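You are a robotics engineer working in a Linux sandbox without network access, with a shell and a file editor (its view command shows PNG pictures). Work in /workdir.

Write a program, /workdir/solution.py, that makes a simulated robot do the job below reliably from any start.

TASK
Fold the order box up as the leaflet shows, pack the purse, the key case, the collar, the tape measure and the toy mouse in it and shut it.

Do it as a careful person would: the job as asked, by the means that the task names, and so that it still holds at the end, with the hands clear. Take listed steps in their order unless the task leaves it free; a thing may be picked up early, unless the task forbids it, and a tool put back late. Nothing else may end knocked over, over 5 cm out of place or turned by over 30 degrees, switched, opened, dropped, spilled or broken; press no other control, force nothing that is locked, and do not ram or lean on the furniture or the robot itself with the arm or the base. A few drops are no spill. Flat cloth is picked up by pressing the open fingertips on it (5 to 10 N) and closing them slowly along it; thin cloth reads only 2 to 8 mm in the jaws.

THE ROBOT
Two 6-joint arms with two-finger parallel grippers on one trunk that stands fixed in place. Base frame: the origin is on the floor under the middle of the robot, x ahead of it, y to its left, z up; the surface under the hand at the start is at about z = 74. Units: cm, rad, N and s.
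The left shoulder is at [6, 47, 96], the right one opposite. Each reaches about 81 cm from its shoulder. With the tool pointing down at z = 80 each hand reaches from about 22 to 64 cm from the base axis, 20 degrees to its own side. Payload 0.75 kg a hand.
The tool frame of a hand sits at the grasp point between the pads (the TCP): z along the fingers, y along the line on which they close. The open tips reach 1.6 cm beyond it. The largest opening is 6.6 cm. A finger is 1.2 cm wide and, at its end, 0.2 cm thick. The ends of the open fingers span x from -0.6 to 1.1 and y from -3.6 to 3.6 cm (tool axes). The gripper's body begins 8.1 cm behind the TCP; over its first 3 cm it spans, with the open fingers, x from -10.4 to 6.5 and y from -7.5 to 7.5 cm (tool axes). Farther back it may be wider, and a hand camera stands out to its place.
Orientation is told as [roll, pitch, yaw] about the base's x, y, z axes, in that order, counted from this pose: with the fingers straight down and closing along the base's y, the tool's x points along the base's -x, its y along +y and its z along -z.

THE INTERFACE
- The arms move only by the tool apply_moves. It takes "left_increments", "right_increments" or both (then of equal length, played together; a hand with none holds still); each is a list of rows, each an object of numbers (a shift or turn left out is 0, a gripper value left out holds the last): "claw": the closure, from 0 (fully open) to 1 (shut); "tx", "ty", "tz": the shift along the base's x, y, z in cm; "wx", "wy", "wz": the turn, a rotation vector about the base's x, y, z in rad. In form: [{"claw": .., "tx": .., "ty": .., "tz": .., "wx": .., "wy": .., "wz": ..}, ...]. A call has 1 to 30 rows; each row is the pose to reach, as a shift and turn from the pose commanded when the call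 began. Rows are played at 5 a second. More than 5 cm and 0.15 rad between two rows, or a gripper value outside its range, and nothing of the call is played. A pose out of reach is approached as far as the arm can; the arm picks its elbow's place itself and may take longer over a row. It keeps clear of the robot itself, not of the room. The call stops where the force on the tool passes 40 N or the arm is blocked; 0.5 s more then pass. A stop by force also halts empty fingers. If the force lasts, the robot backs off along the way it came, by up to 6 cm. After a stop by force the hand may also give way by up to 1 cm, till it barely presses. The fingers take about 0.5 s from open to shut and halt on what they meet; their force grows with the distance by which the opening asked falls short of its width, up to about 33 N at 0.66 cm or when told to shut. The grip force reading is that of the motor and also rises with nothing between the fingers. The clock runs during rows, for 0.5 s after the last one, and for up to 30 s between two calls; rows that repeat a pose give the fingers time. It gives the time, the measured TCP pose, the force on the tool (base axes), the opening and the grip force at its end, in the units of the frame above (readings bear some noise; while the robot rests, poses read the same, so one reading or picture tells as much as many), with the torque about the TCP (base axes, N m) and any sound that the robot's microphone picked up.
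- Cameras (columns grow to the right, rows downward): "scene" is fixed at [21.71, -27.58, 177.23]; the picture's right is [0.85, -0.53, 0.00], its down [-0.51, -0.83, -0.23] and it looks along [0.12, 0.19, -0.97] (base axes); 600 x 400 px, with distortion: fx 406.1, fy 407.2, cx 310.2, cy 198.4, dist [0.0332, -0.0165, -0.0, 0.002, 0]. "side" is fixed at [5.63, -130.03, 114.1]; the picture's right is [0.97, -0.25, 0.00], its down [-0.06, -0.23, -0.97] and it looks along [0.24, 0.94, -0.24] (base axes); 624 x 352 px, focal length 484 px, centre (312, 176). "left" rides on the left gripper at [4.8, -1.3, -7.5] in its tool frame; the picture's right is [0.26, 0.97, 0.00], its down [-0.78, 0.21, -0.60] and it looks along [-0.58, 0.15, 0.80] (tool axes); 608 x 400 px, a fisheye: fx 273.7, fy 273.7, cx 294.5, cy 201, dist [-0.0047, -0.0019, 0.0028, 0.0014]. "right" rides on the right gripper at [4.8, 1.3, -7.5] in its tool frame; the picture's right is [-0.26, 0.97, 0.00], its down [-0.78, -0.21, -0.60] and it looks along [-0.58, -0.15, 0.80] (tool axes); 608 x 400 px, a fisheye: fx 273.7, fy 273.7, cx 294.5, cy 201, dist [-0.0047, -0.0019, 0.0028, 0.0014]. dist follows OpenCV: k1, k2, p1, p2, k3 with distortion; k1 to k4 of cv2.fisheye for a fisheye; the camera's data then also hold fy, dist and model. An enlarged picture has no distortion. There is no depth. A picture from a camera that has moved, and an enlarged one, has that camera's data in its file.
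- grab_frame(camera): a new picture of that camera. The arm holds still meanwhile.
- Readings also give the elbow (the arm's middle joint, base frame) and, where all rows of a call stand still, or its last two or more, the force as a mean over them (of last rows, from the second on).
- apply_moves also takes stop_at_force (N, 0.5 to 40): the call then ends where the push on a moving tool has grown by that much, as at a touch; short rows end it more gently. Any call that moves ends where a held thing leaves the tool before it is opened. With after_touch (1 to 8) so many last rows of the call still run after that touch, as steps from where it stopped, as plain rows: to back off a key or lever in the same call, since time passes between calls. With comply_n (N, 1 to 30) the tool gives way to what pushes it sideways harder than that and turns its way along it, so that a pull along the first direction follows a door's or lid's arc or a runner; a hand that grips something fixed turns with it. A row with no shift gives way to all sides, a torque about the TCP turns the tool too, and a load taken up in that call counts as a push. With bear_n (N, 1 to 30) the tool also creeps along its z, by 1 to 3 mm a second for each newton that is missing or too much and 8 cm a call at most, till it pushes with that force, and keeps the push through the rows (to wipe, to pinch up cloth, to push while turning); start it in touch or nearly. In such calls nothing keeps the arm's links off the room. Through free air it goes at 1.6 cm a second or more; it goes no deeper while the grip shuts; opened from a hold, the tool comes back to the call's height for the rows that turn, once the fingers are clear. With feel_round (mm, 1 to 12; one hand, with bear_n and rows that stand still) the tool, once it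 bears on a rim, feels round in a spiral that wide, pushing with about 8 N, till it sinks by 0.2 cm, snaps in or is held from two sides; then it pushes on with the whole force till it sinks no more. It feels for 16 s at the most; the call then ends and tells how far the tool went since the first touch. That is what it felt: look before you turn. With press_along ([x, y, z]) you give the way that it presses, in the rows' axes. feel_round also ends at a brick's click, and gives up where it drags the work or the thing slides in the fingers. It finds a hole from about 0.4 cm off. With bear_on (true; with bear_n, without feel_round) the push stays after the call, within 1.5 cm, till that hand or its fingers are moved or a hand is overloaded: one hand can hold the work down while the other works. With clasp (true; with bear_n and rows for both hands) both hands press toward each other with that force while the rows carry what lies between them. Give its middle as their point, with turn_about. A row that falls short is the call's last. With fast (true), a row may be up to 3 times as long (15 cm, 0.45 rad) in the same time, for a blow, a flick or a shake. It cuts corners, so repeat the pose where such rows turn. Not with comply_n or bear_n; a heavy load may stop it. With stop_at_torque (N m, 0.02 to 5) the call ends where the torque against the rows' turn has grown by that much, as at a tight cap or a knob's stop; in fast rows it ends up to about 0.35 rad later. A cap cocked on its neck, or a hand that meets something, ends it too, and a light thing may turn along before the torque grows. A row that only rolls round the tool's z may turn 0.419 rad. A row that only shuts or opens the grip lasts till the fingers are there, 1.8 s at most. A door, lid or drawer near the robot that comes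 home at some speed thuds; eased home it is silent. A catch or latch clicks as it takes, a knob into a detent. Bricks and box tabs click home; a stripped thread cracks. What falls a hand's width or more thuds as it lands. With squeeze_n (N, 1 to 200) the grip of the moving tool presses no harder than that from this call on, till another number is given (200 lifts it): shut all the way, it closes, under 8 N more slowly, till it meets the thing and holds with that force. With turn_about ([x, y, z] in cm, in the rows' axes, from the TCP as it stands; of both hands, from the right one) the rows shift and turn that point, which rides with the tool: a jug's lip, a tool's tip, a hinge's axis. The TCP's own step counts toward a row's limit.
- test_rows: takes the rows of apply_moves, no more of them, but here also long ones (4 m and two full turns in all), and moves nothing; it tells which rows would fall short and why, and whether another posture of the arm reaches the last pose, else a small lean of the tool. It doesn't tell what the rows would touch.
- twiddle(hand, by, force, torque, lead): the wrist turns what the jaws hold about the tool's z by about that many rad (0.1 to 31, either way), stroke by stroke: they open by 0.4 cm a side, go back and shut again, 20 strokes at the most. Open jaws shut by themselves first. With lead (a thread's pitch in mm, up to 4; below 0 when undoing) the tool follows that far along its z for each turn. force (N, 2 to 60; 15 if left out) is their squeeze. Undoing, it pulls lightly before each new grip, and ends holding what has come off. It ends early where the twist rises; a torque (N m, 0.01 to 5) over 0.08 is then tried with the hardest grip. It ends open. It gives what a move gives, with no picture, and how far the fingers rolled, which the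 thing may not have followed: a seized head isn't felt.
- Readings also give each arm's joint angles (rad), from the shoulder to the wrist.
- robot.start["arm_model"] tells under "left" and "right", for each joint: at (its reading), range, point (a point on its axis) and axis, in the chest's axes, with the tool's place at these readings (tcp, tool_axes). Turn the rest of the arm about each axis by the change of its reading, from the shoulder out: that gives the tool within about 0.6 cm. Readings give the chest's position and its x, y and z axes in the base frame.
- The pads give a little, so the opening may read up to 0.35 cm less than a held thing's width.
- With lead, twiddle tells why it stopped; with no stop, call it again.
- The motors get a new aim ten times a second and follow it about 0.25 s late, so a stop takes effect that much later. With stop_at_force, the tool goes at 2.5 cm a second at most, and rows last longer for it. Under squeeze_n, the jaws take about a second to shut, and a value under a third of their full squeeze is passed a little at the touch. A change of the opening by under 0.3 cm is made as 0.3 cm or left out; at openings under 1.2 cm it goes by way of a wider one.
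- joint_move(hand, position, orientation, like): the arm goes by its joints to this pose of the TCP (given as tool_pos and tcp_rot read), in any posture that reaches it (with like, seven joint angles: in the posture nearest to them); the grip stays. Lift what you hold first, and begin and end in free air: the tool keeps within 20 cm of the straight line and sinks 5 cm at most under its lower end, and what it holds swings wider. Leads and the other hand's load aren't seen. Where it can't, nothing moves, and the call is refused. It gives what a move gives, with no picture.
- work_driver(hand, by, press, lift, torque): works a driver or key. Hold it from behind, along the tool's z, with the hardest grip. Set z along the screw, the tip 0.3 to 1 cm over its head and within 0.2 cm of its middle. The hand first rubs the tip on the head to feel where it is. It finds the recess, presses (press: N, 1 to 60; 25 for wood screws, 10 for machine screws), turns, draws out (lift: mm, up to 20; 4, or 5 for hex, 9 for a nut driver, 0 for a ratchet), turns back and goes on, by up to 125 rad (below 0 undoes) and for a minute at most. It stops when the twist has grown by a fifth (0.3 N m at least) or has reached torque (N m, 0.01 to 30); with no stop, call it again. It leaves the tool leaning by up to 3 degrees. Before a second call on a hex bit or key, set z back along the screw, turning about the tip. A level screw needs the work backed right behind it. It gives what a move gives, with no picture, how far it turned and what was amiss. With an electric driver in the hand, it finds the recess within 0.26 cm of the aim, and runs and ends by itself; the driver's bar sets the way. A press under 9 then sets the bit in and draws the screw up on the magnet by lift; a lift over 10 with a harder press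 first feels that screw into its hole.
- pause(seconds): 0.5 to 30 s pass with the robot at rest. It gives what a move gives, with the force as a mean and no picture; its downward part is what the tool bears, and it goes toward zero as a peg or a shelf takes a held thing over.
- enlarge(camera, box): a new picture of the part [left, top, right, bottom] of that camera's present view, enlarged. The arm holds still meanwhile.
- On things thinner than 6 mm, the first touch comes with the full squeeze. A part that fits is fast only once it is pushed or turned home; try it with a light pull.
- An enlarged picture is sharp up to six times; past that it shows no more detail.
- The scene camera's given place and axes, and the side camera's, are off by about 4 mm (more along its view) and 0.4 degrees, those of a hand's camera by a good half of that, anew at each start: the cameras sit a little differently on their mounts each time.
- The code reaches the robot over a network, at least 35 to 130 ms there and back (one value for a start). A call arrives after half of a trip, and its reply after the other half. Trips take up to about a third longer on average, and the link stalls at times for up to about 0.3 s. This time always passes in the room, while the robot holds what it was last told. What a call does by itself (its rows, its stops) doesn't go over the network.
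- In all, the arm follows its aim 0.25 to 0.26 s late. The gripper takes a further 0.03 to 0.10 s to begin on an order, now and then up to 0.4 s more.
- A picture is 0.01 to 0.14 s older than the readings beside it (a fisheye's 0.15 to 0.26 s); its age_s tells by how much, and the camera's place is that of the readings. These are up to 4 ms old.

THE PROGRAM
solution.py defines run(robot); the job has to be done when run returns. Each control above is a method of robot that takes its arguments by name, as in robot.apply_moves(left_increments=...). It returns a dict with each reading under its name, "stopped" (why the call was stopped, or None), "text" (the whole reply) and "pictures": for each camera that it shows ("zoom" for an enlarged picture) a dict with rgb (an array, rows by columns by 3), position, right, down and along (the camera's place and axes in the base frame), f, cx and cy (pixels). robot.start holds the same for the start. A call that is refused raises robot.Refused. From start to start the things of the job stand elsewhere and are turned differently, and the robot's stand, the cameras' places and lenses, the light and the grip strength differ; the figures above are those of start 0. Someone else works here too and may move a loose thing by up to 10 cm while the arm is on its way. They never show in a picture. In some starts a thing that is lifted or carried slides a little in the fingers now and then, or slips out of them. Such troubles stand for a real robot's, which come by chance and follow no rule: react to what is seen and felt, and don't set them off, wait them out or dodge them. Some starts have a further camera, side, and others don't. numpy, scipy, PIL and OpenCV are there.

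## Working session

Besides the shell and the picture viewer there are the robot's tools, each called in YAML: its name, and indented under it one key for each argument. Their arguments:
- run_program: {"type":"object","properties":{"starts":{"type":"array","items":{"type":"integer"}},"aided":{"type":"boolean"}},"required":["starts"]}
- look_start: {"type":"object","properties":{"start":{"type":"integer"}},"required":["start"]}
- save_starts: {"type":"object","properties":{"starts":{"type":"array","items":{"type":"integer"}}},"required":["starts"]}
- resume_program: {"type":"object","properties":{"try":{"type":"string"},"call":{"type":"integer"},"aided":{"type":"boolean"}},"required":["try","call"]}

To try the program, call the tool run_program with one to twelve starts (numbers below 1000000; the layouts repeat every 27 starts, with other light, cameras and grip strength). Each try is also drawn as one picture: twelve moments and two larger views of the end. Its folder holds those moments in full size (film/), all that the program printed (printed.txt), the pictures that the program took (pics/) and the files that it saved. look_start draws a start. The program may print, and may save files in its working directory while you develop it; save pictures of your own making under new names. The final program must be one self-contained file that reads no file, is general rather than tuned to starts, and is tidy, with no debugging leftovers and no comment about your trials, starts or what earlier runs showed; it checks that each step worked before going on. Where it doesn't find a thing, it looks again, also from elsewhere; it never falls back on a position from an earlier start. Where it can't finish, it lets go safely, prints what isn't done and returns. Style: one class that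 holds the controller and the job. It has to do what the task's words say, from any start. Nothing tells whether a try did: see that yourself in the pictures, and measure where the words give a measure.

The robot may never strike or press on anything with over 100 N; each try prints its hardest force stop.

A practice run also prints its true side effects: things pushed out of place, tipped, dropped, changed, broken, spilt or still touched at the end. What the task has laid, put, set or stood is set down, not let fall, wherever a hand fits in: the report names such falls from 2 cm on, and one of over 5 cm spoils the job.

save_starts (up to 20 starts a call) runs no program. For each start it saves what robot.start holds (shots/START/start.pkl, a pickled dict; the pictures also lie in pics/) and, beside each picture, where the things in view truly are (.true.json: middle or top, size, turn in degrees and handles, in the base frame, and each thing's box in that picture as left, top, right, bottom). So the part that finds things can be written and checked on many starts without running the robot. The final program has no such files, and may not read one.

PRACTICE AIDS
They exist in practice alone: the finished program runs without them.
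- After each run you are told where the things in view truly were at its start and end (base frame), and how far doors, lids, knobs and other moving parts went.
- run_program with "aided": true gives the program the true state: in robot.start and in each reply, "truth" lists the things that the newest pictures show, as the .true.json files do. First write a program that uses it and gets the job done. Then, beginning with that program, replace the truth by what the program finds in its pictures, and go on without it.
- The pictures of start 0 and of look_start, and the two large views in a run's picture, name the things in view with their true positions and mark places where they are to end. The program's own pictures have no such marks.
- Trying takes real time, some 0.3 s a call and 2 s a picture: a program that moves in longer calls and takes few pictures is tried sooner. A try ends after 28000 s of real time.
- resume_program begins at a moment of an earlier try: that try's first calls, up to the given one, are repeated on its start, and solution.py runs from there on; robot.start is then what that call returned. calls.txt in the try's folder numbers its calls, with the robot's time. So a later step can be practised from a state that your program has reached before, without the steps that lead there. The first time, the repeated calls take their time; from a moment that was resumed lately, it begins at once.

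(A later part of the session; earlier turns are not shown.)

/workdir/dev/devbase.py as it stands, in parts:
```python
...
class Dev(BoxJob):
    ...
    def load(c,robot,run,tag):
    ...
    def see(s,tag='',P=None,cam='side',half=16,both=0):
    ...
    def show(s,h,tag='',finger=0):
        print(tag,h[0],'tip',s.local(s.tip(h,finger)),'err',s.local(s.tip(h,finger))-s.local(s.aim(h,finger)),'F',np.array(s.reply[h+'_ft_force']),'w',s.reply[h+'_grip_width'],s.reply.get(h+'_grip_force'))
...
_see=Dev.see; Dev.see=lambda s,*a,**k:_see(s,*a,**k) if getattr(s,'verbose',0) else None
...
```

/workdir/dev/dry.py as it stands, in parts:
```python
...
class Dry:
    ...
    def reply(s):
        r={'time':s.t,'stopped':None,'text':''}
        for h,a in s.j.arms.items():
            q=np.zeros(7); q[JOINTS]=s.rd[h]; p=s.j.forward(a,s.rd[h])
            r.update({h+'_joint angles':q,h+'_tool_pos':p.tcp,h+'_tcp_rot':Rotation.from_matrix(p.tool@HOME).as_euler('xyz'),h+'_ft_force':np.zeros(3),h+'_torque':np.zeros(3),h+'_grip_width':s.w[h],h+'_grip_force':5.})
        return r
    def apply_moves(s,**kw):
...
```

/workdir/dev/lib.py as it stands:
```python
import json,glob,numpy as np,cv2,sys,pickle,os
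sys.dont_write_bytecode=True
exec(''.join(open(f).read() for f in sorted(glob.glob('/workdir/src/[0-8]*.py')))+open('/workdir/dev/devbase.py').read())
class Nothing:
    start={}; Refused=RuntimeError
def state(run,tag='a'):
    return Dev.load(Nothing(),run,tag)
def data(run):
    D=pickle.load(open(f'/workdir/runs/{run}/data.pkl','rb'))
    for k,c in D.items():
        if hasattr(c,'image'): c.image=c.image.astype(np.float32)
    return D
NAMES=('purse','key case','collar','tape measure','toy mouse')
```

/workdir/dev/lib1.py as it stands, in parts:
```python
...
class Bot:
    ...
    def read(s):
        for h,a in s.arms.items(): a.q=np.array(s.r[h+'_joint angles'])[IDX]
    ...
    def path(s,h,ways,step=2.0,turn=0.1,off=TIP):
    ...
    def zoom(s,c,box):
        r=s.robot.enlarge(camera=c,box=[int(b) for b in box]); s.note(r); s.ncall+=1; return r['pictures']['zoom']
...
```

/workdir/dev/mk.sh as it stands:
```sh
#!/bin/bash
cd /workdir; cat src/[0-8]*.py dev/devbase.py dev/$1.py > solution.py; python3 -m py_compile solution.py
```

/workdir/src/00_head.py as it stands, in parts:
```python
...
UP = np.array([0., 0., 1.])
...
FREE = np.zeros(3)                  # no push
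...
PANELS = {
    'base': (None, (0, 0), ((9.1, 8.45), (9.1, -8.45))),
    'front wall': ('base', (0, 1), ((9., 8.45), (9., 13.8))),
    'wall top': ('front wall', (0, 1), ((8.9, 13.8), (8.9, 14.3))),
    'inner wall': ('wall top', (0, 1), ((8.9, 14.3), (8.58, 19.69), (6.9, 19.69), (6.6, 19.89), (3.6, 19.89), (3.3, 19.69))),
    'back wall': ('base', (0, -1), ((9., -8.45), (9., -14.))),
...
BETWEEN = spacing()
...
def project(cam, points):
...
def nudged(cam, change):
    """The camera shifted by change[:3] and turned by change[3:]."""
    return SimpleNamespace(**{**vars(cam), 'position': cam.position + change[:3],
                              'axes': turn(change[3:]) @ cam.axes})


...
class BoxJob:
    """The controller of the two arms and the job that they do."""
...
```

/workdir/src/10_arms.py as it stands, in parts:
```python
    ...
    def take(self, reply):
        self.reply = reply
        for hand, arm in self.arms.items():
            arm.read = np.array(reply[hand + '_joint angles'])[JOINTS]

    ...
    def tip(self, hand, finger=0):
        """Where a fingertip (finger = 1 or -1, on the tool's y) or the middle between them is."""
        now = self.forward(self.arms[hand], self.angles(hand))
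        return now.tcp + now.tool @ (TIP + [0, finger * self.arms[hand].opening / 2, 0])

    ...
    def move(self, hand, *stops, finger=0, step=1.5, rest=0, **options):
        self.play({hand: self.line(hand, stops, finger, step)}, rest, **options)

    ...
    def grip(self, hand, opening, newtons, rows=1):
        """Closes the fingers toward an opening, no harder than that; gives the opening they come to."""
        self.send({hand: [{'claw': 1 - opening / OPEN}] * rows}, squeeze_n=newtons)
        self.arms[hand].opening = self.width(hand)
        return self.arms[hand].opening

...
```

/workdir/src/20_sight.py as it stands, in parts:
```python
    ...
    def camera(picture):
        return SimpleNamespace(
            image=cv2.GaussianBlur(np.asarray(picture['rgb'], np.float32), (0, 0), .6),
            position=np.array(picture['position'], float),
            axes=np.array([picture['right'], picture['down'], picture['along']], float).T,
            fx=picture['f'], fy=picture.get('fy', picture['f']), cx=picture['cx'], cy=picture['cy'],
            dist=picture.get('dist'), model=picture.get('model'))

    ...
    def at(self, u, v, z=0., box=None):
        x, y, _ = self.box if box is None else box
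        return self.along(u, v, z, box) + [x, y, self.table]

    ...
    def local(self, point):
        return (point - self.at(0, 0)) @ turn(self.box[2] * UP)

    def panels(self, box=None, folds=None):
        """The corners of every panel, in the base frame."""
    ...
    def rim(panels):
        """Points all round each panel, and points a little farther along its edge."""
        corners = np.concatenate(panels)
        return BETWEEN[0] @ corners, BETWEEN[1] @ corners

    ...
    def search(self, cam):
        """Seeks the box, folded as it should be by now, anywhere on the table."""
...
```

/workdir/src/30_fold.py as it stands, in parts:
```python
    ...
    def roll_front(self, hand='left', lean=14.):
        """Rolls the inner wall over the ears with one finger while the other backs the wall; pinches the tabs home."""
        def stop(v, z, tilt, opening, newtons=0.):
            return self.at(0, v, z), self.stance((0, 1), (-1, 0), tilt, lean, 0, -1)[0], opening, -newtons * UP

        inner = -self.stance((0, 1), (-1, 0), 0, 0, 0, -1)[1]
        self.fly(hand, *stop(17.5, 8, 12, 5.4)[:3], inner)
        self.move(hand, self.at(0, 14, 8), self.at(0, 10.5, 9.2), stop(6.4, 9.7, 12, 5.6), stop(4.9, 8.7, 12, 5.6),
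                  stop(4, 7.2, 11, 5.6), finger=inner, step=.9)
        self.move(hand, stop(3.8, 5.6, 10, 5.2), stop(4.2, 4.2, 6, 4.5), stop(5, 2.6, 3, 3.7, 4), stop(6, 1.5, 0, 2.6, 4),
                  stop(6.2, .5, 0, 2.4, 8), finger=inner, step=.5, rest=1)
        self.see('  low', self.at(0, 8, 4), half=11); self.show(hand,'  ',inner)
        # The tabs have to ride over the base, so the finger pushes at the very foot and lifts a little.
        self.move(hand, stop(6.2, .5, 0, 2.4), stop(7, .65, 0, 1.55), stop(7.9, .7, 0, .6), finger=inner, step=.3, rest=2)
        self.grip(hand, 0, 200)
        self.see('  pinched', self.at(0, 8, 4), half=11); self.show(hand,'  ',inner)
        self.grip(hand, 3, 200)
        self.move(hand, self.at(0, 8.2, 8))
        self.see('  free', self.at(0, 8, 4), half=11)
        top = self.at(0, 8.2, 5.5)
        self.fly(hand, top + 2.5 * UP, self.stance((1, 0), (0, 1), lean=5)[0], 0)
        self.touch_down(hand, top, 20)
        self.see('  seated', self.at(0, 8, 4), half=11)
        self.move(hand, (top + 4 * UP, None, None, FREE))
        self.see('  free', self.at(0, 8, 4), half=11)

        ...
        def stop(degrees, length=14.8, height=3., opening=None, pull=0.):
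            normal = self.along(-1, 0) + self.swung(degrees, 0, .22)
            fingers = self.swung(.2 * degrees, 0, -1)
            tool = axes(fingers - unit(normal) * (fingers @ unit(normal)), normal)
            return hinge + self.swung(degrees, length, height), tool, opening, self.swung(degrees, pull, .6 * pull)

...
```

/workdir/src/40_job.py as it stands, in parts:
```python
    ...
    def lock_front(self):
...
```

View /workdir/dev/v.png

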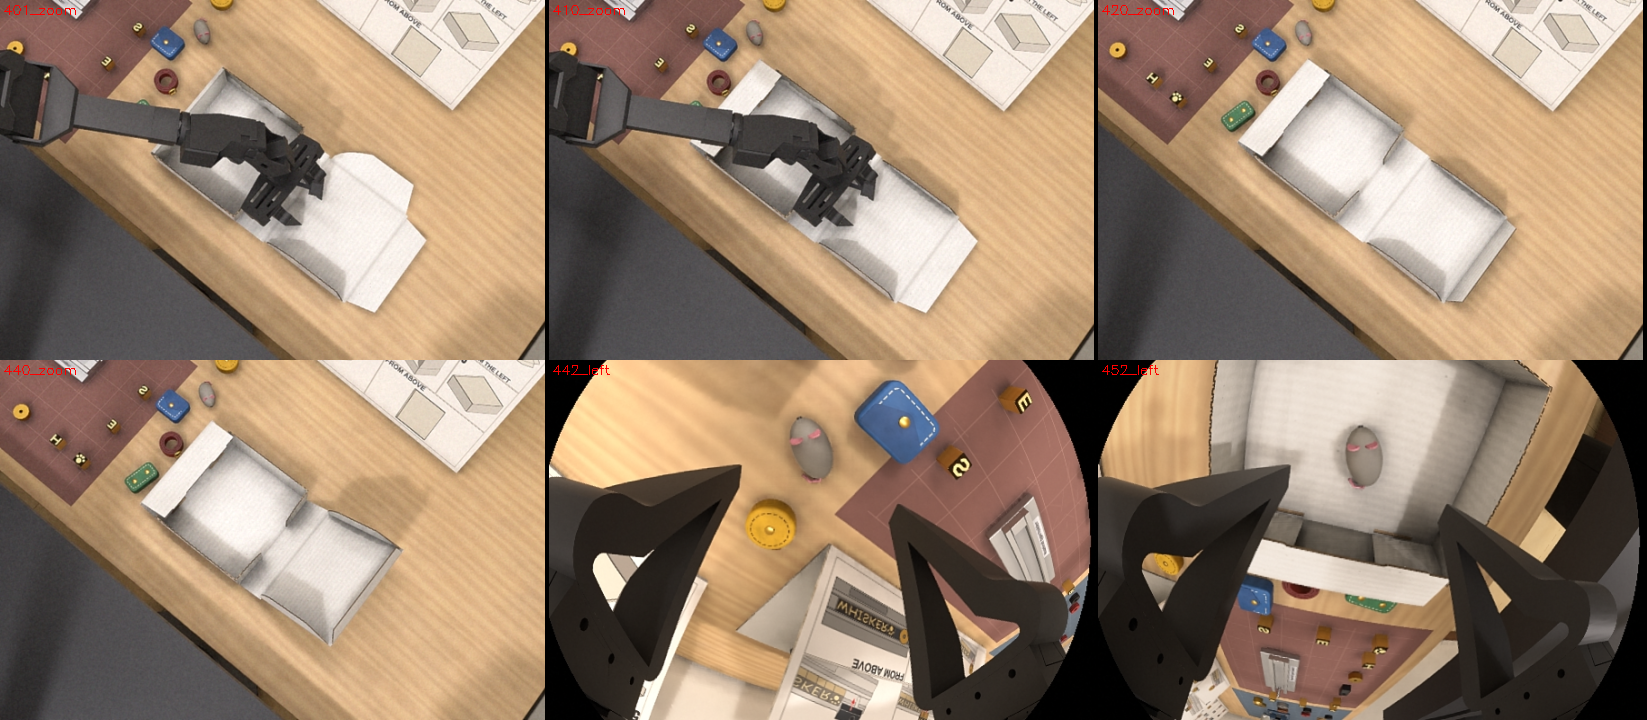

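```bash
cd /workdir; grep -l "heard" runs/*/printed.txt | tr '\n' ' '; for f in $(grep -l "heard" runs/*/printed.txt | tail -4); do echo "## $f"; grep -B6 -A6 heard $f | cut -c1-220 | head -40; done
```

```text
runs/060_start4/printed.txt ## runs/060_start4/printed.txt
left joints allow a turn about the tool's z of: [4.189, -1.745]
chest position: [-0.02, -0.0, 96.0]
chest axes: [[1.0, 0.0, 0.0002], [0.0, 1.0, -0.0001], [-0.0002, 0.0001, 1.0]]
  pinched [40.9, -7.8, 74.1] 0 0 RFE90 LFE90 RBE85 LBE88 LF13 RS88 LS89 WT82 FW90 IW99 RLW15 LLW12
   l tip [0.09 8.06 0.65] err [ 0.09  0.12 -0.05] F [  8.6 -13.7  -8.6] w 0.52 31.9
  free [40.9, -7.8, 74.1] 0 0 RFE90 LFE90 RBE85 LBE88 LF13 RS88 LS89 WT82 FW90 IW97 RLW15 LLW12
NOTE 284 ['heard: click, click']
time: 554.7
left_tool_pos: [40.89, 0.8, 81.09]
left_tcp_rot: [0.002, 0.089, 1.632]
left_ft_force: [-0.4, -0.5, 23.0]
left_torque: [-0.01, 0.11, -0.03]
left_grip_width: 0.0
--
right_grip_force: 25.0
right_joint angles: [0.588, 0.681, 0.0, 1.787, 1.031, 0.588, 1.232]
right_elbow: [25.6, -34.01, 115.6]
left joints allow a turn about the tool's z of: [5.585, -0.524]
chest position: [-0.04, -0.0, 96.0]
chest axes: [[1.0, 0.0, 0.0004], [0.0, 1.0, -0.0001], [-0.0004, 0.0001, 1.0]]
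heard: click, click
  seated [40.9, -7.8, 74.1] 0 0 RFE90 LFE90 RBE85 LBE88 LF13 RS88 LS89 WT87 FW90 IW92 RLW15 LLW12
  free [40.9, -7.8, 74.1] 0 0 RFE90 LFE90 RBE85 LBE88 LF13 RS88 LS89 WT88 FW90 IW92 RLW15 LLW12
SAVED g call 288 t 558.8
refit True [ 0.34 -1.32  2.89]
Traceback (most recent call last):
```

```bash
cd /workdir; cat > dev/x8.py <<'E'
def run(robot):
    j=Dev.load(robot,'074_start3','turn_ears'); j.verbose=1; j.only=('wall','front ear')
    j.lock_front()
E
dev/mk.sh x8; grep -B1 -A0 -e '^crack' -e '^  level' runs/074_start24/log.txt runs/074_start16/log.txt | grep -e level -e crack | sed 's/.*txt[:-]//' | paste - - | cut -c1-150; grep -A12 "^  up" runs/060_start4/printed.txt | grep -v -e '^left' -e '^right' -e '^chest' -e '^time' | cut -c1-200; grep -e low -e ' l tip' runs/060_start4/printed.txt | cut -c1-200
```

```text
  level 0.6 [ 0.1  0.1  0.1  0.1  0.1  0.  -0.6]	crack inner wall True
  level 1.5 [ 0.2  0.2  0.2 -0.6]	crack near wall True
  level 1.5 [-0.2 -0.3 -0.3 -0.5]	crack near wing False
  level 2.1 [-0.3 -0.4]	crack near wing False
  level 1.5 [-0.1 -0.3  0.2 -0.6]	crack near wing False
  level 0.6 [ 0.  -0.   0.1  0.1  0.  -0.3 -0.4]	crack far wall False
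  level 0.9 [ 0.   0.   0.1  0.   0.  -0.4]	crack far wall False
  level 0.6 [ 0.  -0.  -0.   0.   0.  -0.2 -0.4]	crack far wall False
  level 0.6 [-0.   0.  -0.   0.2 -0.1 -0.  -0.5]	crack far wing False
  level -0.6 [ 0.  -0.   0.1  0.   0.  -0.   0.  -0.  -0.  -0.3 -0.3]	crack far wing False
  level -0.6 [-0.  -0.  -0.  -0.  -0.  -0.   0.1  0.   0.   0.  -0.2]	crack far wing False
  level 1.5 [ 0.  -0.1 -0.2 -0.4]	crack flap False
  level 1.8 [ 0.1  0.1 -0.3]	crack flap False
  level 0.9 [ 0.1  0.1 -0.3 -0.2 -0.3 -0.4]	crack flap True
  level 1.5 [ 0.1  0.1  0.1 -0.3]	crack inner wall True
  level 1.5 [ 0.4  0.4  0.3 -0.5]	crack near wall True
  level 2.1 [ 0.5 -0.6]	crack near wing True
  level 0.9 [ 0.1  0.1  0.1  0.  -0.1 -0.5]	crack far wall True
  level 1.8 [ 0.1  0.1 -0.4]	crack far wing True
  level 0.3 [0.5 0.5 0.5 0.5 0.5 0.4 0.3 0. ]	crack flap False
  level -0.3 [ 0.4  0.5  0.5  0.5  0.5  0.5  0.5  0.2  0.3 -0.3]	crack flap False
  level -0.0 [ 0.5  0.6  0.5  0.5  0.5  0.4  0.5  0.3 -0.1]	crack flap False
  low [40.8, -7.6, 74.1] 0 0 RFE90 LFE90 RBE85 LBE88 LF13 RS88 LS90 WT101 FW90 IW60 RLW15 LLW12
   l tip [-0.07  6.37  0.38] err [-0.07  0.17 -0.12] F [ 4.1 -8.4 17.1] w 2.34 0.1
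left joints allow a turn about the tool's z of: [4.189, -1.745]
right joints allow a turn about the tool's z of: [1.745, -4.189]
chest axes: [[1.0, 0.0, 0.0001], [0.0, 1.0, -0.0001], [-0.0001, 0.0001, 1.0]] ['stopped', 'text', 'time', 'left_tool_pos', 'left_tcp_rot', 'left_ft_force', 'left_torque', 'left_grip_width', 'left_grip
left joints allow a turn about the tool's z of: [4.189, -1.745]
   l tip [0.09 8.06 0.65] err [ 0.09  0.12 -0.05] F [  8.6 -13.7  -8.6] w 0.52 31.9
left joints allow a turn about the tool's z of: [5.585, -0.524]
```

resume_program:
  try: "074_start3"
  call: 309
  aided: true

```text
start 3: the program ran to its end; ended at 773 s after 27 calls; force stops 0; side effects: order box is still touched; picture: runs/075_start3/film.png
truly, at the start (base frame, cm): order box middle [45.4, -16.3, 74.1], turned 158.0 degrees; purse middle [25.3, -0.6, 74.9], turned -91.0 degrees; order box inside top [45.4, -16.4, 74.2], turned 158.0 degrees; key case middle [36.3, 4.8, 74.9], turned -8.0 degrees; collar middle [40.8, 20.3, 74.8], turned -110.0 degrees; tape measure middle [42.3, 12.5, 74.8], turned 33.0 degrees; toy mouse middle [51.5, 21.5, 74.9], turned -121.0 degrees; order box right side middle [34.5, -11.9, 74.1], turned to -0.0 degrees (shut 90.0, open 0.0); order box right front ear middle [38.6, -1.6, 74.1], turned to -0.0 degrees (shut 90.0, open 0.0); order box right back ear middle [30.4, -22.2, 74.1], turned to 0.0 degrees (shut 90.0, open 0.0); order box front wall middle [49.6, -5.9, 74.1], turned to -0.0 degrees (shut 90.0, open 0.0); order box wall top middle [50.7, -3.2, 74.1], turned to -0.0 degrees (shut 90.0, open 0.0); order box inner wall middle [51.8, -0.5, 74.1], turned to -0.0 degrees (shut 90.0, open 0.0); order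 box back wall middle [41.3, -26.7, 74.1], turned to -0.0 degrees (shut 90.0, open 0.0); brass paw type middle [28.8, 30.0, 75.1], turned -90.0 degrees; order box left side middle [56.4, -20.7, 74.1], turned to -0.0 degrees (shut 90.0, open 0.0)
truly, at the end (base frame, cm): order box middle [40.4, -8.3, 74.1], turned 178.0 degrees; purse middle [46.0, 24.6, 74.9], turned -90.0 degrees; order box inside top [40.4, -8.5, 74.2], turned 178.0 degrees; key case middle [33.0, 20.2, 74.9], turned -12.0 degrees; collar middle [40.8, 20.3, 74.8], turned -110.0 degrees; tape measure middle [58.6, 22.9, 74.8], turned 43.0 degrees; toy mouse middle [51.5, 21.5, 74.9], turned -121.0 degrees; order box back wall middle [40.1, -19.5, 74.1], turned to 0.1 degrees (shut 90.0, open 0.0); order box right back ear middle [33.9, -16.5, 76.8], turned to 87.1 degrees (shut 90.0, open 0.0); order box left back ear middle [46.4, -16.9, 76.8], turned to 87.1 degrees (shut 90.0, open 0.0); order box right side middle [31.3, -8.1, 76.8], turned to 89.4 degrees (shut 90.0, open 0.0); order box left side middle [49.5, -8.6, 76.8], turned to 90.0 degrees (shut 90.0, open 0.0); order box inner wall middle [40.6, -0.4, 76.9], turned to 90.7 degrees (shut 90.0, open 0.0); order box front wall middle [40.6, 0.1, 76.8], turned to 89.5 degrees (shut 90.0, open 0.0); order box wall top middle [40.6, -0.1, 79.5], turned to 88.5 degrees (shut 90.0, open 0.0); order box right front ear middle [34.4, 0.1, 76.8], turned to 89.6 degrees (shut 90.0, open 0.0)
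truly, parts that move: order box right side turns from 90 (shut) to 0 (open) degrees: -0 at the start, -0 to 148.4 on the way, 89.4 at the end; order box right front ear turns from 90 (shut) to 0 (open) degrees: -0 at the start, -25.9 to 155.4 on the way, 89.6 at the end; order box right back ear turns from 90 (shut) to 0 (open) degrees: 0 at the start, -25.9 to 152.8 on the way, 87.1 at the end; order box front wall turns from 90 (shut) to 0 (open) degrees: -0 at the start, -0.2 to 90.5 on the way, 89.5 at the end; order box wall top turns from 90 (shut) to 0 (open) degrees: -0 at the start, -0.1 to 101.5 on the way, 88.5 at the end; order box inner wall turns from 90 (shut) to 0 (open) degrees: -0 at the start, -0.1 to 97.9 on the way, 90.7 at the end; order box back wall turns from 90 (shut) to 0 (open) degrees: -0 at the start, -0.2 to 0.2 on the way, 0.1 at the end; order box left side turns from 90 (shut) to 0 (open) degrees: -0 at the start, -0 to 158.1 on the way, 90 at the end
  up [40.1, -8.0, 74.1] 0 0 RFE89? LFE90 WT8 FW90 IW22 
  free [40.1, -8.0, 74.1] 0 0 RFE89? LFE88 FW48 IW13 
  low [40.1, -8.1, 74.1] 0 0 RFE90 LFE90 WT102 FW90 IW60 
   l tip [-0.36  6.33  0.13] err [-0.36  0.13 -0.37] F [-9.6 14.6 11.8] w 2.34 1.8
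NOTE 321 ['stopped in row 9 (left hand): the held thing left the tool; the commanded pose is now the measured one']
  pinched [40.4, -8.3, 74.1] -2 0 RFE90 LFE90 WT85 FW90 IW95 
   l tip [0.3  7.89 0.96] err [ 0.3  -0.03  0.26] F [ 12.  -18.6  -3.8] w 0.55 25.4
  free [40.4, -8.3, 74.1] -2 0 RFE90 LFE90 WT85 FW90 IW94 
NOTE 331 ['heard: click, click']
  seated [40.4, -8.3, 74.1] -2 0 RFE90 LFE90 WT88 FW90 IW91 
  free [40.4, -8.3, 74.1] -2 0 RFE90 LFE90? WT88 FW90 IW91 
look 336 t773 [40.52 -8.62 -1.4 ] err [ 0.02 -1.51] 0.6 q326/340 IW91/90 WT88/90 FW90/88 NW89/92
```

```bash
cd /workdir; cat > dev/x8.py <<'E'
def run(robot):
    j=Dev.load(robot,'074_start3','turn_ears'); j.verbose=1; j.only=('wall','front ear'); j.take(robot.start); r=j.robot
    def rep(tag): j.see(tag, j.at(0,8,4), half=11); print('   ',j.local(j.tip('left')),j.reply['left_ft_force'],j.reply['left_grip_width'],j.reply['left_grip_force'])
    rep('pinched')
    for k in range(6):
        j.take(r.apply_moves(left_increments=[{'tz':-.25},{'tz':-.5},{'tz':-.5}])); rep('down')
        if 'click' in j.reply['text']: break
    j.take(r.apply_moves(left_increments=[{'claw':.6,'tz':.5},{'tz':1}])); rep('open')
E
dev/mk.sh x8
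```

```text
(no output)
```

resume_program:
  try: "074_start3"
  call: 320
  aided: true

```text
start 3: the program ran to its end; ended at 766 s after 15 calls; force stops 0; side effects: order box is still touched; order box inner is still touched; picture: runs/076_start3/film.png
truly, at the start (base frame, cm): order box middle [45.4, -16.3, 74.1], turned 158.0 degrees; purse middle [25.3, -0.6, 74.9], turned -91.0 degrees; order box inside top [45.4, -16.4, 74.2], turned 158.0 degrees; key case middle [36.3, 4.8, 74.9], turned -8.0 degrees; collar middle [40.8, 20.3, 74.8], turned -110.0 degrees; tape measure middle [42.3, 12.5, 74.8], turned 33.0 degrees; toy mouse middle [51.5, 21.5, 74.9], turned -121.0 degrees; order box right side middle [34.5, -11.9, 74.1], turned to -0.0 degrees (shut 90.0, open 0.0); order box right front ear middle [38.6, -1.6, 74.1], turned to -0.0 degrees (shut 90.0, open 0.0); order box right back ear middle [30.4, -22.2, 74.1], turned to 0.0 degrees (shut 90.0, open 0.0); order box front wall middle [49.6, -5.9, 74.1], turned to -0.0 degrees (shut 90.0, open 0.0); order box wall top middle [50.7, -3.2, 74.1], turned to -0.0 degrees (shut 90.0, open 0.0); order box inner wall middle [51.8, -0.5, 74.1], turned to -0.0 degrees (shut 90.0, open 0.0); order box back wall middle [41.3, -26.7, 74.1], turned to -0.0 degrees (shut 90.0, open 0.0); brass paw type middle [28.8, 30.0, 75.1], turned -90.0 degrees; order box left side middle [56.4, -20.7, 74.1], turned to -0.0 degrees (shut 90.0, open 0.0)
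truly, at the end (base frame, cm): order box middle [40.7, -8.5, 74.1], turned 177.0 degrees; purse middle [46.0, 24.6, 74.9], turned -90.0 degrees; order box inside top [40.7, -8.7, 74.2], turned 177.0 degrees; key case middle [33.0, 20.2, 74.9], turned -12.0 degrees; collar middle [40.8, 20.3, 74.8], turned -110.0 degrees; tape measure middle [58.6, 22.9, 74.8], turned 43.0 degrees; toy mouse middle [51.5, 21.5, 74.9], turned -121.0 degrees; order box front wall middle [41.1, 0.0, 76.8], turned to 89.1 degrees (shut 90.0, open 0.0); order box inner wall middle [41.1, -1.1, 77.1], turned to 94.4 degrees (shut 90.0, open 0.0); order box wall top middle [41.1, -0.2, 79.6], turned to 73.2 degrees (shut 90.0, open 0.0); order box right front ear middle [34.9, 0.0, 76.8], turned to 89.6 degrees (shut 90.0, open 0.0); order box back wall middle [40.1, -19.7, 74.1], turned to 0.1 degrees (shut 90.0, open 0.0); order box right back ear middle [34.0, -16.6, 76.8], turned to 87.1 degrees (shut 90.0, open 0.0); order box left back ear middle [46.4, -17.2, 76.8], turned to 87.2 degrees (shut 90.0, open 0.0); order box right side middle [31.6, -8.1, 76.8], turned to 89.9 degrees (shut 90.0, open 0.0); order box left side middle [49.8, -9.0, 76.8], turned to 90.0 degrees (shut 90.0, open 0.0)
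truly, parts that move: order box right side turns from 90 (shut) to 0 (open) degrees: -0 at the start, -0 to 90.2 on the way, 89.9 at the end; order box right front ear turns from 90 (shut) to 0 (open) degrees: -0 at the start, -0 to 91.6 on the way, 89.6 at the end; order box right back ear turns from 90 (shut) to 0 (open) degrees: 0 at the start, 0 to 87.2 on the way, 87.1 at the end; order box front wall turns from 90 (shut) to 0 (open) degrees: -0 at the start, -0 to 90.5 on the way, 89.1 at the end; order box wall top turns from 90 (shut) to 0 (open) degrees: -0 at the start, -0 to 101.1 on the way, 73.2 at the end; order box inner wall turns from 90 (shut) to 0 (open) degrees: -0 at the start, -0 to 108.4 on the way, 94.4 at the end; order box back wall turns from 90 (shut) to 0 (open) degrees: -0 at the start, -0 to 1 on the way, 0.1 at the end; order box left side turns from 90 (shut) to 0 (open) degrees: -0 at the start, -0 to 90 on the way, 90 at the end
pinched [40.3, -8.2, 74.2] -1 1 RFE90 LFE90 WT74 FW90 IW106 A-0
    [-0.03  8.29  0.59] [7.4, -13.0, -6.0] 0.52 33.2
down [40.3, -8.2, 74.2] -1 1 RFE90 LFE90 WT74 FW90 IW106 
    [0.06 8.36 0.53] [6.1, -10.2, -3.0] 0.52 33.5
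down [40.4, -8.2, 74.2] -1 1 RFE90 LFE90 WT74 FW90 IW107 
    [0.16 8.27 0.58] [3.7, -7.7, -1.1] 0.52 33.2
down [40.5, -8.3, 74.2] -2 1 RFE90 LFE90 WT73 FW90 IW107 
    [0.23 8.14 0.59] [5.2, -6.4, 0.6] 0.53 33.3
down [40.6, -8.4, 74.2] -2 1 RFE90 LFE90 WT72 FW90 IW108 
    [0.44 8.08 0.57] [3.0, -3.1, -0.2] 0.53 33.4
down [40.6, -8.4, 74.2] -3 1 RFE90 LFE90 WT72 FW90 IW108 
    [0.6  8.07 0.54] [1.1, -0.2, -0.5] 0.54 33.4
down [40.7, -8.5, 74.1] -3 0 RFE90 LFE90 WT72 FW90 IW108 
    [0.7  7.97 0.44] [-1.6, 5.3, -0.4] 0.54 33.1
open [40.7, -8.5, 74.1] -3 0 RFE90 LFE90 WT73 FW89 IW94 
    [0.58 7.91 0.51] [-3.2, 6.7, -3.3] 2.65 0.6
```

```bash
cd /workdir; cat > dev/x8.py <<'E'
def run(robot):
    j=Dev.load(robot,'074_start3','turn_ears'); j.verbose=1; j.only=('wall','front ear'); j.take(robot.start); r=j.robot
    def rep(tag): j.see(tag, j.at(0,8,4), half=11); print('   ',j.reply['time'],j.local(j.tip('left')),j.reply['left_ft_force'],j.reply['left_grip_width'],j.reply['left_grip_force'])
    rep('pinched')
    j.take(r.apply_moves(left_increments=[{'claw':1}],squeeze_n=6)); rep('light')
    for k in range(4):
        j.take(r.apply_moves(left_increments=[{'tz':-.4},{'tz':-.8},{'tz':-.8}])); rep('down')
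        if 'click' in j.reply['text']: break
    j.take(r.apply_moves(left_increments=[{'claw':.6,'tz':.5},{'tz':1}])); rep('open')
E
dev/mk.sh x8
```

```text
(no output)
```

resume_program:
  try: "074_start3"
  call: 320
  aided: true

```text
start 3: the program ran to its end; ended at 765 s after 13 calls; force stops 0; side effects: order box is still touched; picture: runs/077_start3/film.png
truly, at the start (base frame, cm): order box middle [45.4, -16.3, 74.1], turned 158.0 degrees; purse middle [25.3, -0.6, 74.9], turned -91.0 degrees; order box inside top [45.4, -16.4, 74.2], turned 158.0 degrees; key case middle [36.3, 4.8, 74.9], turned -8.0 degrees; collar middle [40.8, 20.3, 74.8], turned -110.0 degrees; tape measure middle [42.3, 12.5, 74.8], turned 33.0 degrees; toy mouse middle [51.5, 21.5, 74.9], turned -121.0 degrees; order box right side middle [34.5, -11.9, 74.1], turned to -0.0 degrees (shut 90.0, open 0.0); order box right front ear middle [38.6, -1.6, 74.1], turned to -0.0 degrees (shut 90.0, open 0.0); order box right back ear middle [30.4, -22.2, 74.1], turned to 0.0 degrees (shut 90.0, open 0.0); order box front wall middle [49.6, -5.9, 74.1], turned to -0.0 degrees (shut 90.0, open 0.0); order box wall top middle [50.7, -3.2, 74.1], turned to -0.0 degrees (shut 90.0, open 0.0); order box inner wall middle [51.8, -0.5, 74.1], turned to -0.0 degrees (shut 90.0, open 0.0); order box back wall middle [41.3, -26.7, 74.1], turned to -0.0 degrees (shut 90.0, open 0.0); brass paw type middle [28.8, 30.0, 75.1], turned -90.0 degrees; order box left side middle [56.4, -20.7, 74.1], turned to -0.0 degrees (shut 90.0, open 0.0)
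truly, at the end (base frame, cm): order box middle [40.7, -8.6, 74.1], turned 176.0 degrees; purse middle [46.0, 24.6, 74.9], turned -90.0 degrees; order box inside top [40.7, -8.7, 74.2], turned 176.0 degrees; key case middle [33.0, 20.2, 74.9], turned -12.0 degrees; collar middle [40.8, 20.3, 74.8], turned -110.0 degrees; tape measure middle [58.6, 22.9, 74.8], turned 43.0 degrees; toy mouse middle [51.5, 21.5, 74.9], turned -121.0 degrees; order box front wall middle [41.3, -0.1, 76.8], turned to 89.6 degrees (shut 90.0, open 0.0); order box inner wall middle [41.2, -0.7, 77.0], turned to 105.3 degrees (shut 90.0, open 0.0); order box wall top middle [41.3, -0.4, 79.6], turned to 73.2 degrees (shut 90.0, open 0.0); order box right front ear middle [35.1, 0.0, 76.8], turned to 89.6 degrees (shut 90.0, open 0.0); order box back wall middle [40.0, -19.7, 74.1], turned to 0.1 degrees (shut 90.0, open 0.0); order box left front ear middle [47.4, -0.8, 76.8], turned to 89.6 degrees (shut 90.0, open 0.0); order box right back ear middle [34.0, -16.5, 76.8], turned to 87.1 degrees (shut 90.0, open 0.0); order box left back ear middle [46.4, -17.3, 76.8], turned to 87.2 degrees (shut 90.0, open 0.0); order box right side middle [31.7, -8.0, 76.8], turned to 89.9 degrees (shut 90.0, open 0.0)
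truly, parts that move: order box right side turns from 90 (shut) to 0 (open) degrees: -0 at the start, -0 to 90 on the way, 89.9 at the end; order box right front ear turns from 90 (shut) to 0 (open) degrees: -0 at the start, -0 to 89.6 on the way, 89.6 at the end; order box right back ear turns from 90 (shut) to 0 (open) degrees: 0 at the start, 0 to 87.2 on the way, 87.1 at the end; order box front wall turns from 90 (shut) to 0 (open) degrees: -0 at the start, -0 to 89.8 on the way, 89.6 at the end; order box wall top turns from 90 (shut) to 0 (open) degrees: -0 at the start, -0 to 74.1 on the way, 73.2 at the end; order box inner wall turns from 90 (shut) to 0 (open) degrees: -0 at the start, -0 to 106.2 on the way, 105.3 at the end; order box back wall turns from 90 (shut) to 0 (open) degrees: -0 at the start, -0 to 1.3 on the way, 0.1 at the end; order box left side turns from 90 (shut) to 0 (open) degrees: -0 at the start, -0 to -0 on the way, -0 at the end
pinched [40.3, -8.2, 74.2] -1 1 RFE90 LFE90 WT74 FW90 IW106 A-0
    756.7 [-0.03  8.29  0.59] [7.4, -13.0, -6.0] 0.52 33.2
light [40.3, -8.2, 74.3] -1 1 RFE90 LFE90 WT74 FW90 IW106 
    758.2 [0.08 8.35 0.64] [8.1, -14.0, -5.7] 0.59 7.2
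down [40.4, -8.2, 74.3] -1 1 RFE90 LFE90 WT74 FW90 IW106 
    759.5 [0.19 8.25 0.66] [5.9, -8.1, -2.2] 0.6 7.6
down [40.6, -8.4, 74.3] -2 1 RFE90 LFE90 WT74 FW90 IW106 
    760.8 [0.43 8.1  0.62] [6.0, -9.6, 0.2] 0.61 7.8
down [40.6, -8.4, 74.2] -3 1 RFE90 LFE90 WT74 FW90 IW106 
    762.1 [0.63 8.08 0.55] [1.0, -0.7, 0.2] 0.62 8.0
down [40.8, -8.6, 74.2] -4 0 RFE90 LFE90 WT74 FW90 IW106 
    763.5 [0.89 7.9  0.49] [0.0, 1.8, 0.0] 0.64 8.6
open [40.7, -8.6, 74.1] -4 0 RFE90 LFE90 WT73 FW90 IW105 
    764.6 [0.71 7.69 0.67] [2.0, -2.9, -3.1] 2.64 0.2
```

```bash
cd /workdir; python3 - <<'E'
import re
p='src/30_fold.py'; s=open(p).read()
old=s[s.index("        # The tabs have to ride over the base"):s.index("        self.grip(hand, 3, 200)\n        self.move(hand, self.at(0, 8.2, 8))")]
new='''        # The tabs have to ride over the base, so the finger pushes at the very foot and lifts a little.
        self.move(hand, stop(6.2, .5, 0, 2.4), stop(7, .65, 0, 1.55), stop(7.9, .9, 0, .6), finger=inner, step=.3, rest=2)
        self.grip(hand, 0, 200)
        self.see('  pinched', self.at(0, 8, 4), half=11); self.show(hand,'  ',inner)
        # Wiping down the wall with a light grip draws them into their slots.
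        self.grip(hand, 0, 6)
        self.move(hand, (self.tip(hand) - .4 * UP, None, None, -18 * UP), step=.2, rest=3)
        self.see('  wiped', self.at(0, 8, 4), half=11); self.show(hand,'  ',inner)
'''
s=s.replace(old,new).replace("self.move(hand, self.at(0, 8.2, 8))","self.move(hand, (self.at(0, 8.2, 1), None, None, FREE), self.at(0, 8.2, 8))")
open(p,'w').write(s)
E
cat > dev/x8.py <<'E'
def run(robot):
    j=Dev.load(robot,'074_start3','turn_ears'); j.only=('wall','front ear')
    Dev.see=lambda s,tag,*a,**k:_see(s,tag,*a,**k) if tag.strip() in ('pinched','wiped','seated') else None
    Dev.show=_show
    j.lock_front()
E
dev/mk.sh x8
```

```text
(no output)
```

resume_program:
  try: "074_start3"
  call: 309
  aided: true

```text
start 3: the program ran to its end; ended at 778 s after 25 calls; force stops 0; side effects: order box is still touched; picture: runs/078_start3/film.png
truly, at the start (base frame, cm): order box middle [45.4, -16.3, 74.1], turned 158.0 degrees; purse middle [25.3, -0.6, 74.9], turned -91.0 degrees; order box inside top [45.4, -16.4, 74.2], turned 158.0 degrees; key case middle [36.3, 4.8, 74.9], turned -8.0 degrees; collar middle [40.8, 20.3, 74.8], turned -110.0 degrees; tape measure middle [42.3, 12.5, 74.8], turned 33.0 degrees; toy mouse middle [51.5, 21.5, 74.9], turned -121.0 degrees; order box right side middle [34.5, -11.9, 74.1], turned to -0.0 degrees (shut 90.0, open 0.0); order box right front ear middle [38.6, -1.6, 74.1], turned to -0.0 degrees (shut 90.0, open 0.0); order box right back ear middle [30.4, -22.2, 74.1], turned to 0.0 degrees (shut 90.0, open 0.0); order box front wall middle [49.6, -5.9, 74.1], turned to -0.0 degrees (shut 90.0, open 0.0); order box wall top middle [50.7, -3.2, 74.1], turned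 to -0.0 degrees (shut 90.0, open 0.0); order box inner wall middle [51.8, -0.5, 74.1], turned to -0.0 degrees (shut 90.0, open 0.0); order box back wall middle [41.3, -26.7, 74.1], turned to -0.0 degrees (shut 90.0, open 0.0); brass paw type middle [28.8, 30.0, 75.1], turned -90.0 degrees; order box left side middle [56.4, -20.7, 74.1], turned to -0.0 degrees (shut 90.0, open 0.0)
truly, at the end (base frame, cm): order box middle [40.2, -8.2, 74.1], turned 179.0 degrees; purse middle [46.0, 24.6, 74.9], turned -90.0 degrees; order box inside top [40.2, -8.3, 74.2], turned 179.0 degrees; key case middle [33.0, 20.2, 74.9], turned -12.0 degrees; collar middle [40.8, 20.3, 74.8], turned -110.0 degrees; tape measure middle [58.6, 22.9, 74.8], turned 43.0 degrees; toy mouse middle [51.5, 21.5, 74.9], turned -121.0 degrees; order box back wall middle [40.1, -19.4, 74.1], turned to 0.1 degrees (shut 90.0, open 0.0); order box right back ear middle [33.9, -16.5, 76.8], turned to 87.1 degrees (shut 90.0, open 0.0); order box left back ear middle [46.3, -16.7, 76.8], turned to 87.1 degrees (shut 90.0, open 0.0); order box right side middle [31.1, -8.1, 76.8], turned to 89.8 degrees (shut 90.0, open 0.0); order box left side middle [49.3, -8.4, 76.8], turned to 90.0 degrees (shut 90.0, open 0.0); order box inner wall middle [40.3, -0.3, 76.9], turned to 91.1 degrees (shut 90.0, open 0.0); order box front wall middle [40.4, 0.3, 76.8], turned to 89.5 degrees (shut 90.0, open 0.0); order box wall top middle [40.3, 0.0, 79.5], turned to 88.2 degrees (shut 90.0, open 0.0); order box right front ear middle [34.2, 0.1, 76.8], turned to 89.6 degrees (shut 90.0, open 0.0)
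truly, parts that move: order box right side turns from 90 (shut) to 0 (open) degrees: -0 at the start, -0 to 90.1 on the way, 89.8 at the end; order box right front ear turns from 90 (shut) to 0 (open) degrees: -0 at the start, -0 to 91.6 on the way, 89.6 at the end; order box right back ear turns from 90 (shut) to 0 (open) degrees: 0 at the start, 0 to 87.2 on the way, 87.1 at the end; order box front wall turns from 90 (shut) to 0 (open) degrees: -0 at the start, -0 to 90.5 on the way, 89.5 at the end; order box wall top turns from 90 (shut) to 0 (open) degrees: -0 at the start, -0 to 101 on the way, 88.2 at the end; order box inner wall turns from 90 (shut) to 0 (open) degrees: -0 at the start, -0 to 106.9 on the way, 91.1 at the end; order box back wall turns from 90 (shut) to 0 (open) degrees: -0 at the start, -0 to 1.9 on the way, 0.1 at the end; order box left side turns from 90 (shut) to 0 (open) degrees: -0 at the start, -0 to 90 on the way, 90 at the end
   l tip [-0.22  6.35  0.19] err [-0.22  0.15 -0.31] F [ 3.3 -6.6 12.1] w 2.37 0.0
NOTE 318 ['stopped in row 11 (left hand): the held thing left the tool; the commanded pose is now the measured one']
  pinched [40.3, -8.1, 74.3] -1 2 RFE90 LFE90 WT73 FW90 IW107 BW2 
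   l tip [0.01 8.09 0.78] err [ 0.01  0.15 -0.12] F [  7.1 -12.6  -7.5] w 0.52 33.1
  wiped [40.2, -8.2, 74.1] -1 0 RFE90 LFE90 WT83 FW90 IW97 
   l tip [-0.02  8.01  0.22] err [-0.02  0.01 -0.27] F [  9.  -16.5   9.9] w 0.6 7.3
NOTE 330 ['heard: click, click']
  seated [40.2, -8.2, 74.1] -1 0 RFE90 LFE90 WT88 FW90 IW91 
look 334 t778 [40.38 -8.51 -0.6 ] err [ 0.08 -1.5 ] 0.4 q333/347 IW91/90 WT88/90 FW90/88 FFE90?/85 NW90/92
```

```bash
cd /workdir; ls runs/074_start16/pics/*zoom.png | xargs -n1 basename | tr '\n' ' '; python3 dev/mont.py runs/074_start16 3 0.9 -12:-6; grep "tip angle" runs/074_start*/log.txt | awk '{print $1,$4,$6,$8}' | sed 's/runs.074_start//;s/.log.txt://' | paste - - - - - 
```

```text
006_zoom.png 023_zoom.png 025_zoom.png 043_zoom.png 045_zoom.png 046_zoom.png 084_zoom.png 094_zoom.png 102_zoom.png 124_zoom.png 132_zoom.png 153_zoom.png 161_zoom.png 179_zoom.png 187_zoom.png 209_zoom.png 216_zoom.png 235_zoom.png 243_zoom.png 266_zoom.png 274_zoom.png 299_zoom.png 307_zoom.png 331_zoom.png 338_zoom.png 352_zoom.png 361_zoom.png 369_zoom.png 378_zoom.png 392_zoom.png 401_zoom.png 422_zoom.png 433_zoom.png 440_zoom.png 452_zoom.png 461_zoom.png 469_zoom.png runs/074_start16 6
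16 148 4.2 8.0	16 148 4.4 8.0	16 160 3.4 0.0	16 166 3.5 4.0	16 120 3.5 0.0
24 148 4.1 10.0	24 148 4.5 7.0	24 162 3.4 7.0	24 161 3.7 0.0	24 118 3.3 0.0
25 148 4.1 9.0	25 148 4.1 7.0	25 161 3.5 3.0	25 164 3.5 5.0	25 119 3.3 0.0
3 148 4.1 4.0	3 148 4.2 7.0	3 160 3.5 0.0	3 168 3.6 4.0	3 121 3.4 3.0
8 148 4.4 8.0	8 149 4.5 8.0			
```

View /workdir/dev/v.png

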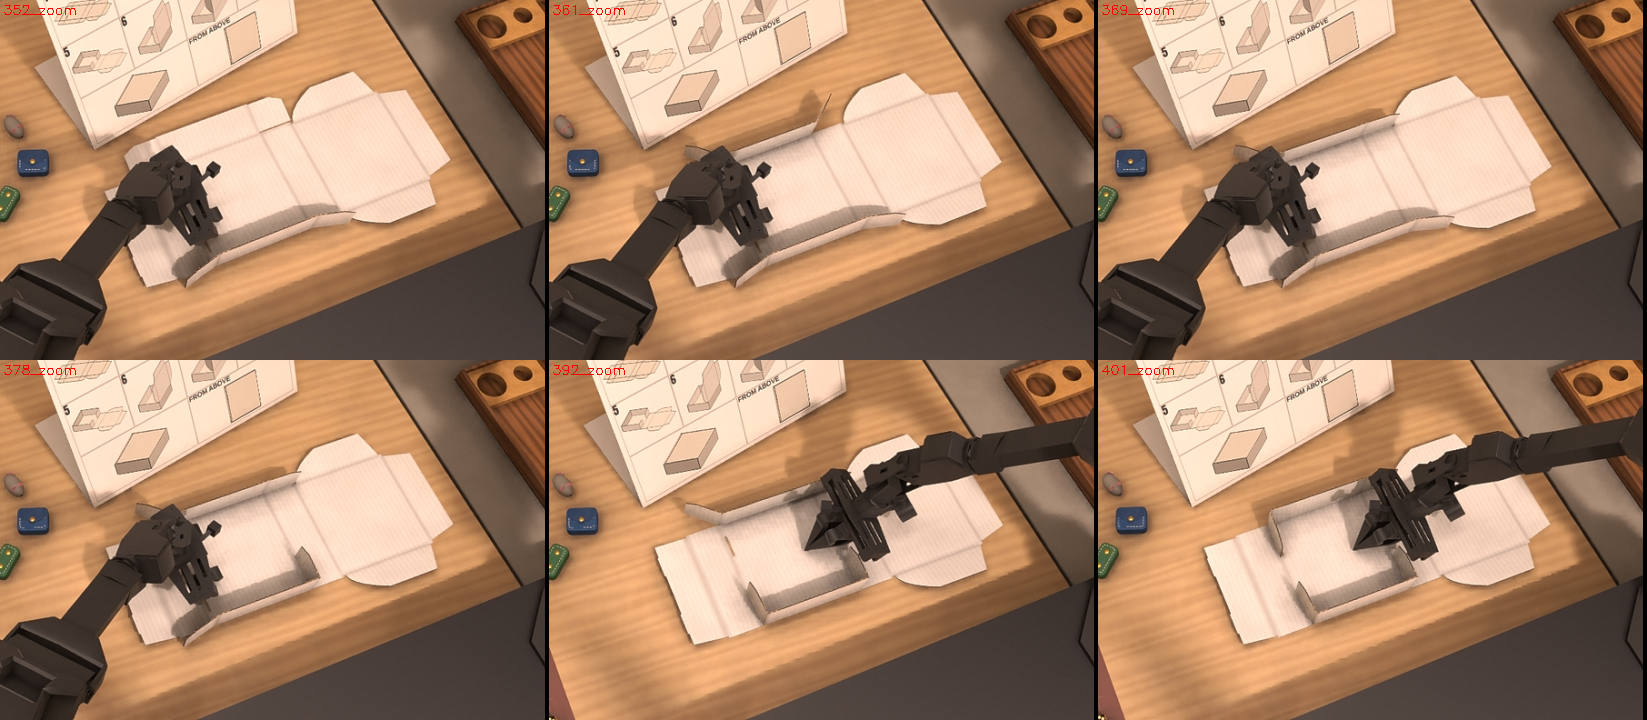

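```bash
cd /workdir; cat runs/074_start3/pics/326_zoom.json | head -c 700; echo; ls runs/074_start3/pics | grep 326; cat > dev/set74.py <<'E'
exec(open('/workdir/dev/lib.py').read())
import re
AB={''.join(w[0] for w in k.split()).upper()+('g' if 'wing' in k else ''):k for k in PANELS}
AB['FW']='far wall'
def load_cam(f):
    d=json.load(open(f[:-4]+'.json')); d['rgb']=cv2.imread(f)[...,::-1]; return BoxJob.camera(d)
def looks(s):
    run=f'074_start{s}'; j=state(run,'prepare')
    L=[l for l in open(f'/workdir/runs/{run}/log.txt') if l.startswith('look')]
    calls=[l.split() for l in open(f'/workdir/runs/{run}/calls.txt')]
    zc=[int(c[0]) for c in calls if c[-1]=='enlarge' and c[0].isdigit()]
    Z=sorted(glob.glob(f'/workdir/runs/{run}/pics/*zoom.png'),key=lambda f:int(os.path.basename(f).split('_')[0]))
    assert len(zc)==len(Z),(len(zc),len(Z))
    true=dict.fromkeys(PANELS,0.)
    for l in L:
        n=int(l.split()[1]); box=np.array(re.search(r'\[(.*?)\]',l)[1].split(),float)*[1,1,1/57.3]
        new=[]
        for a,v in re.findall(r' ([A-Z]+g?)(-?\d+)\??/',l.split(' q')[1]):
            k=AB[a]
            if a=='FW' and 'WT' in l and l.index('WT')<l.index(' FW'+v): k='front wall'
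            true[k]=float(v); new.append(k)
        cam=nudged(load_cam(Z[zc.index(n)]),j.scene_error); cam.hand=None
        j.box=box
        yield j,n,cam,dict(true),new
E
cat > dev/e8.py <<'E'
exec(open('/workdir/dev/set74.py').read())
def scan(self,name,cam,span=(-50,131)):
    pale=np.log((cam.image[...,2]+5)/(cam.image[...,0]+5)); 
    k=list(PANELS).index(name); own=slice(*np.cumsum([0]+BETWEEN[2])[k:k+2]); sc=[]
    steps=np.array([-3,-.5,.5,3])
    D=np.arange(*span)
    for d in D:
        pts,ahead=(p[own] for p in self.rim(self.panels(folds={**self.folds,name:d}.values())))
        px=project(cam,pts); run=project(cam,ahead)-px; out=run[:,::-1]*[1,-1]/(np.linalg.norm(run,axis=1)[:,None]+1e-9)
        v=ndimage.map_coordinates(pale,(px[:,None]+steps[:,None]*out[:,None]).T[::-1],order=1).T
        ridge=np.minimum(v[:,0],v[:,3])-v[:,1:3].min(1)
        step=np.maximum(v[:,0]-v[:,2],v[:,3]-v[:,1])
        sc.append((np.clip(ridge/.1,0,1).mean(),np.clip(step/.3,0,1).mean()))
    return D,np.array(sc)
for s in map(int,sys.argv[1:]):
    for j,n,cam,true,new in looks(s):
        j.folds=true
        if true['near wall']<60: continue
        out=[]
        for k in new:
            if k in('wall top','inner wall','front wall','lid','back wall'): continue
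            D,sc=scan(j,k,cam); t=sc.sum(1); b=t.argmax(); far=np.abs(D-D[b])>12
            out.append(f"{k[:1]}{k.split()[1][0] if ' ' in k else ''}{k[-1]} {true[k]:.0f}: r{D[sc[:,0].argmax()]} s{D[sc[:,1].argmax()]} both {D[b]} ({t[b]:.2f}/{t[far].max():.2f})")
        print(s,n,' | '.join(out))
E
python3 dev/e8.py 16 3
```

```text
{"position": [22.53, -17.15, 178.29], "right": [0.6217, -0.7832, 0.0], "down": [-0.7638, -0.6063, -0.2213], "along": [0.1733, 0.1376, -0.9752], "f": 701.6, "cx": 236.5, "cy": 143.5, "age_s": 0.088}
326_zoom.json
326_zoom.png
16 308 nwl 90: r91 s72 both 91 (0.85/0.79) | nfr -14: r-12 s-14 both -13 (0.88/0.33) | nbr -14: r-13 s-17 both -16 (0.70/0.28)
16 316 fwl 97: r107 s96 both 96 (0.48/0.42) | ffr -41: r129 s-41 both -41 (0.53/0.31) | fbr -41: r-41 s-8 both -8 (0.61/0.55)
16 324 fbr 0: r1 s-9 both 0 (0.39/0.30)
16 332 nwl 88: r89 s72 both 89 (0.89/0.86) | nbr 90: r89 s-2 both 89 (0.52/0.39)
16 345 nfr 87: r88 s-2 both 88 (0.61/0.36)
16 353 fwl 91: r-28 s88 both 88 (0.55/0.45) | ffr 87: r88 s88 both 88 (0.80/0.40)
16 373 ffr 90: r7 s83 both 69 (0.23/0.23) | nwl 90: r92 s72 both 72 (0.87/0.80) | nfr 90: r6 s84 both 68 (0.23/0.22)
16 383 
16 390 
16 401 nwg 94: r96 s74 both 96 (0.84/0.77)
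16 410 fwg 99: r117 s100 both 96 (0.41/0.30)
16 418 
3 264 nwl 88: r78 s82 both 81 (0.66/0.23) | nfr -12: r-5 s-1 both -1 (0.62/0.35) | nbr -12: r-3 s-3 both -3 (0.75/0.46)
3 272 fwl 94: r86 s91 both 91 (0.46/0.12) | ffr -32: r-25 s4 both 3 (0.44/0.38) | fbr -32: r6 s-29 both -3 (0.58/0.56)
3 280 fwl 90: r112 s89 both 89 (0.52/0.22) | fbr 87: r86 s-2 both 88 (0.86/0.67)
3 288 nbr 87: r89 s-3 both -2 (0.85/0.72)
3 301 nwl 86: r109 s83 both 83 (0.61/0.48) | nfr 89: r91 s-2 both -2 (0.58/0.53)
3 309 ffr 88: r93 s1 both 93 (0.52/0.26)
3 329 nwl 90: r79 s83 both 82 (0.61/0.29)
3 339 
3 350 nwg 93: r80 s83 both 82 (0.84/0.54)
3 359 fwg 99: r61 s98 both 98 (0.68/0.23)
3 368 fp 67: r-40 s61 both 61 (0.50/0.45)
3 387 nwl 88: r80 s85 both 84 (0.79/0.37) | nwg 102: r91 s78 both 77 (0.49/0.24)
3 450 fwl 40: r52 s89 both 89 (0.43/0.12)
3 472 nwg 93: r95 s83 both 83 (0.41/0.20)
```

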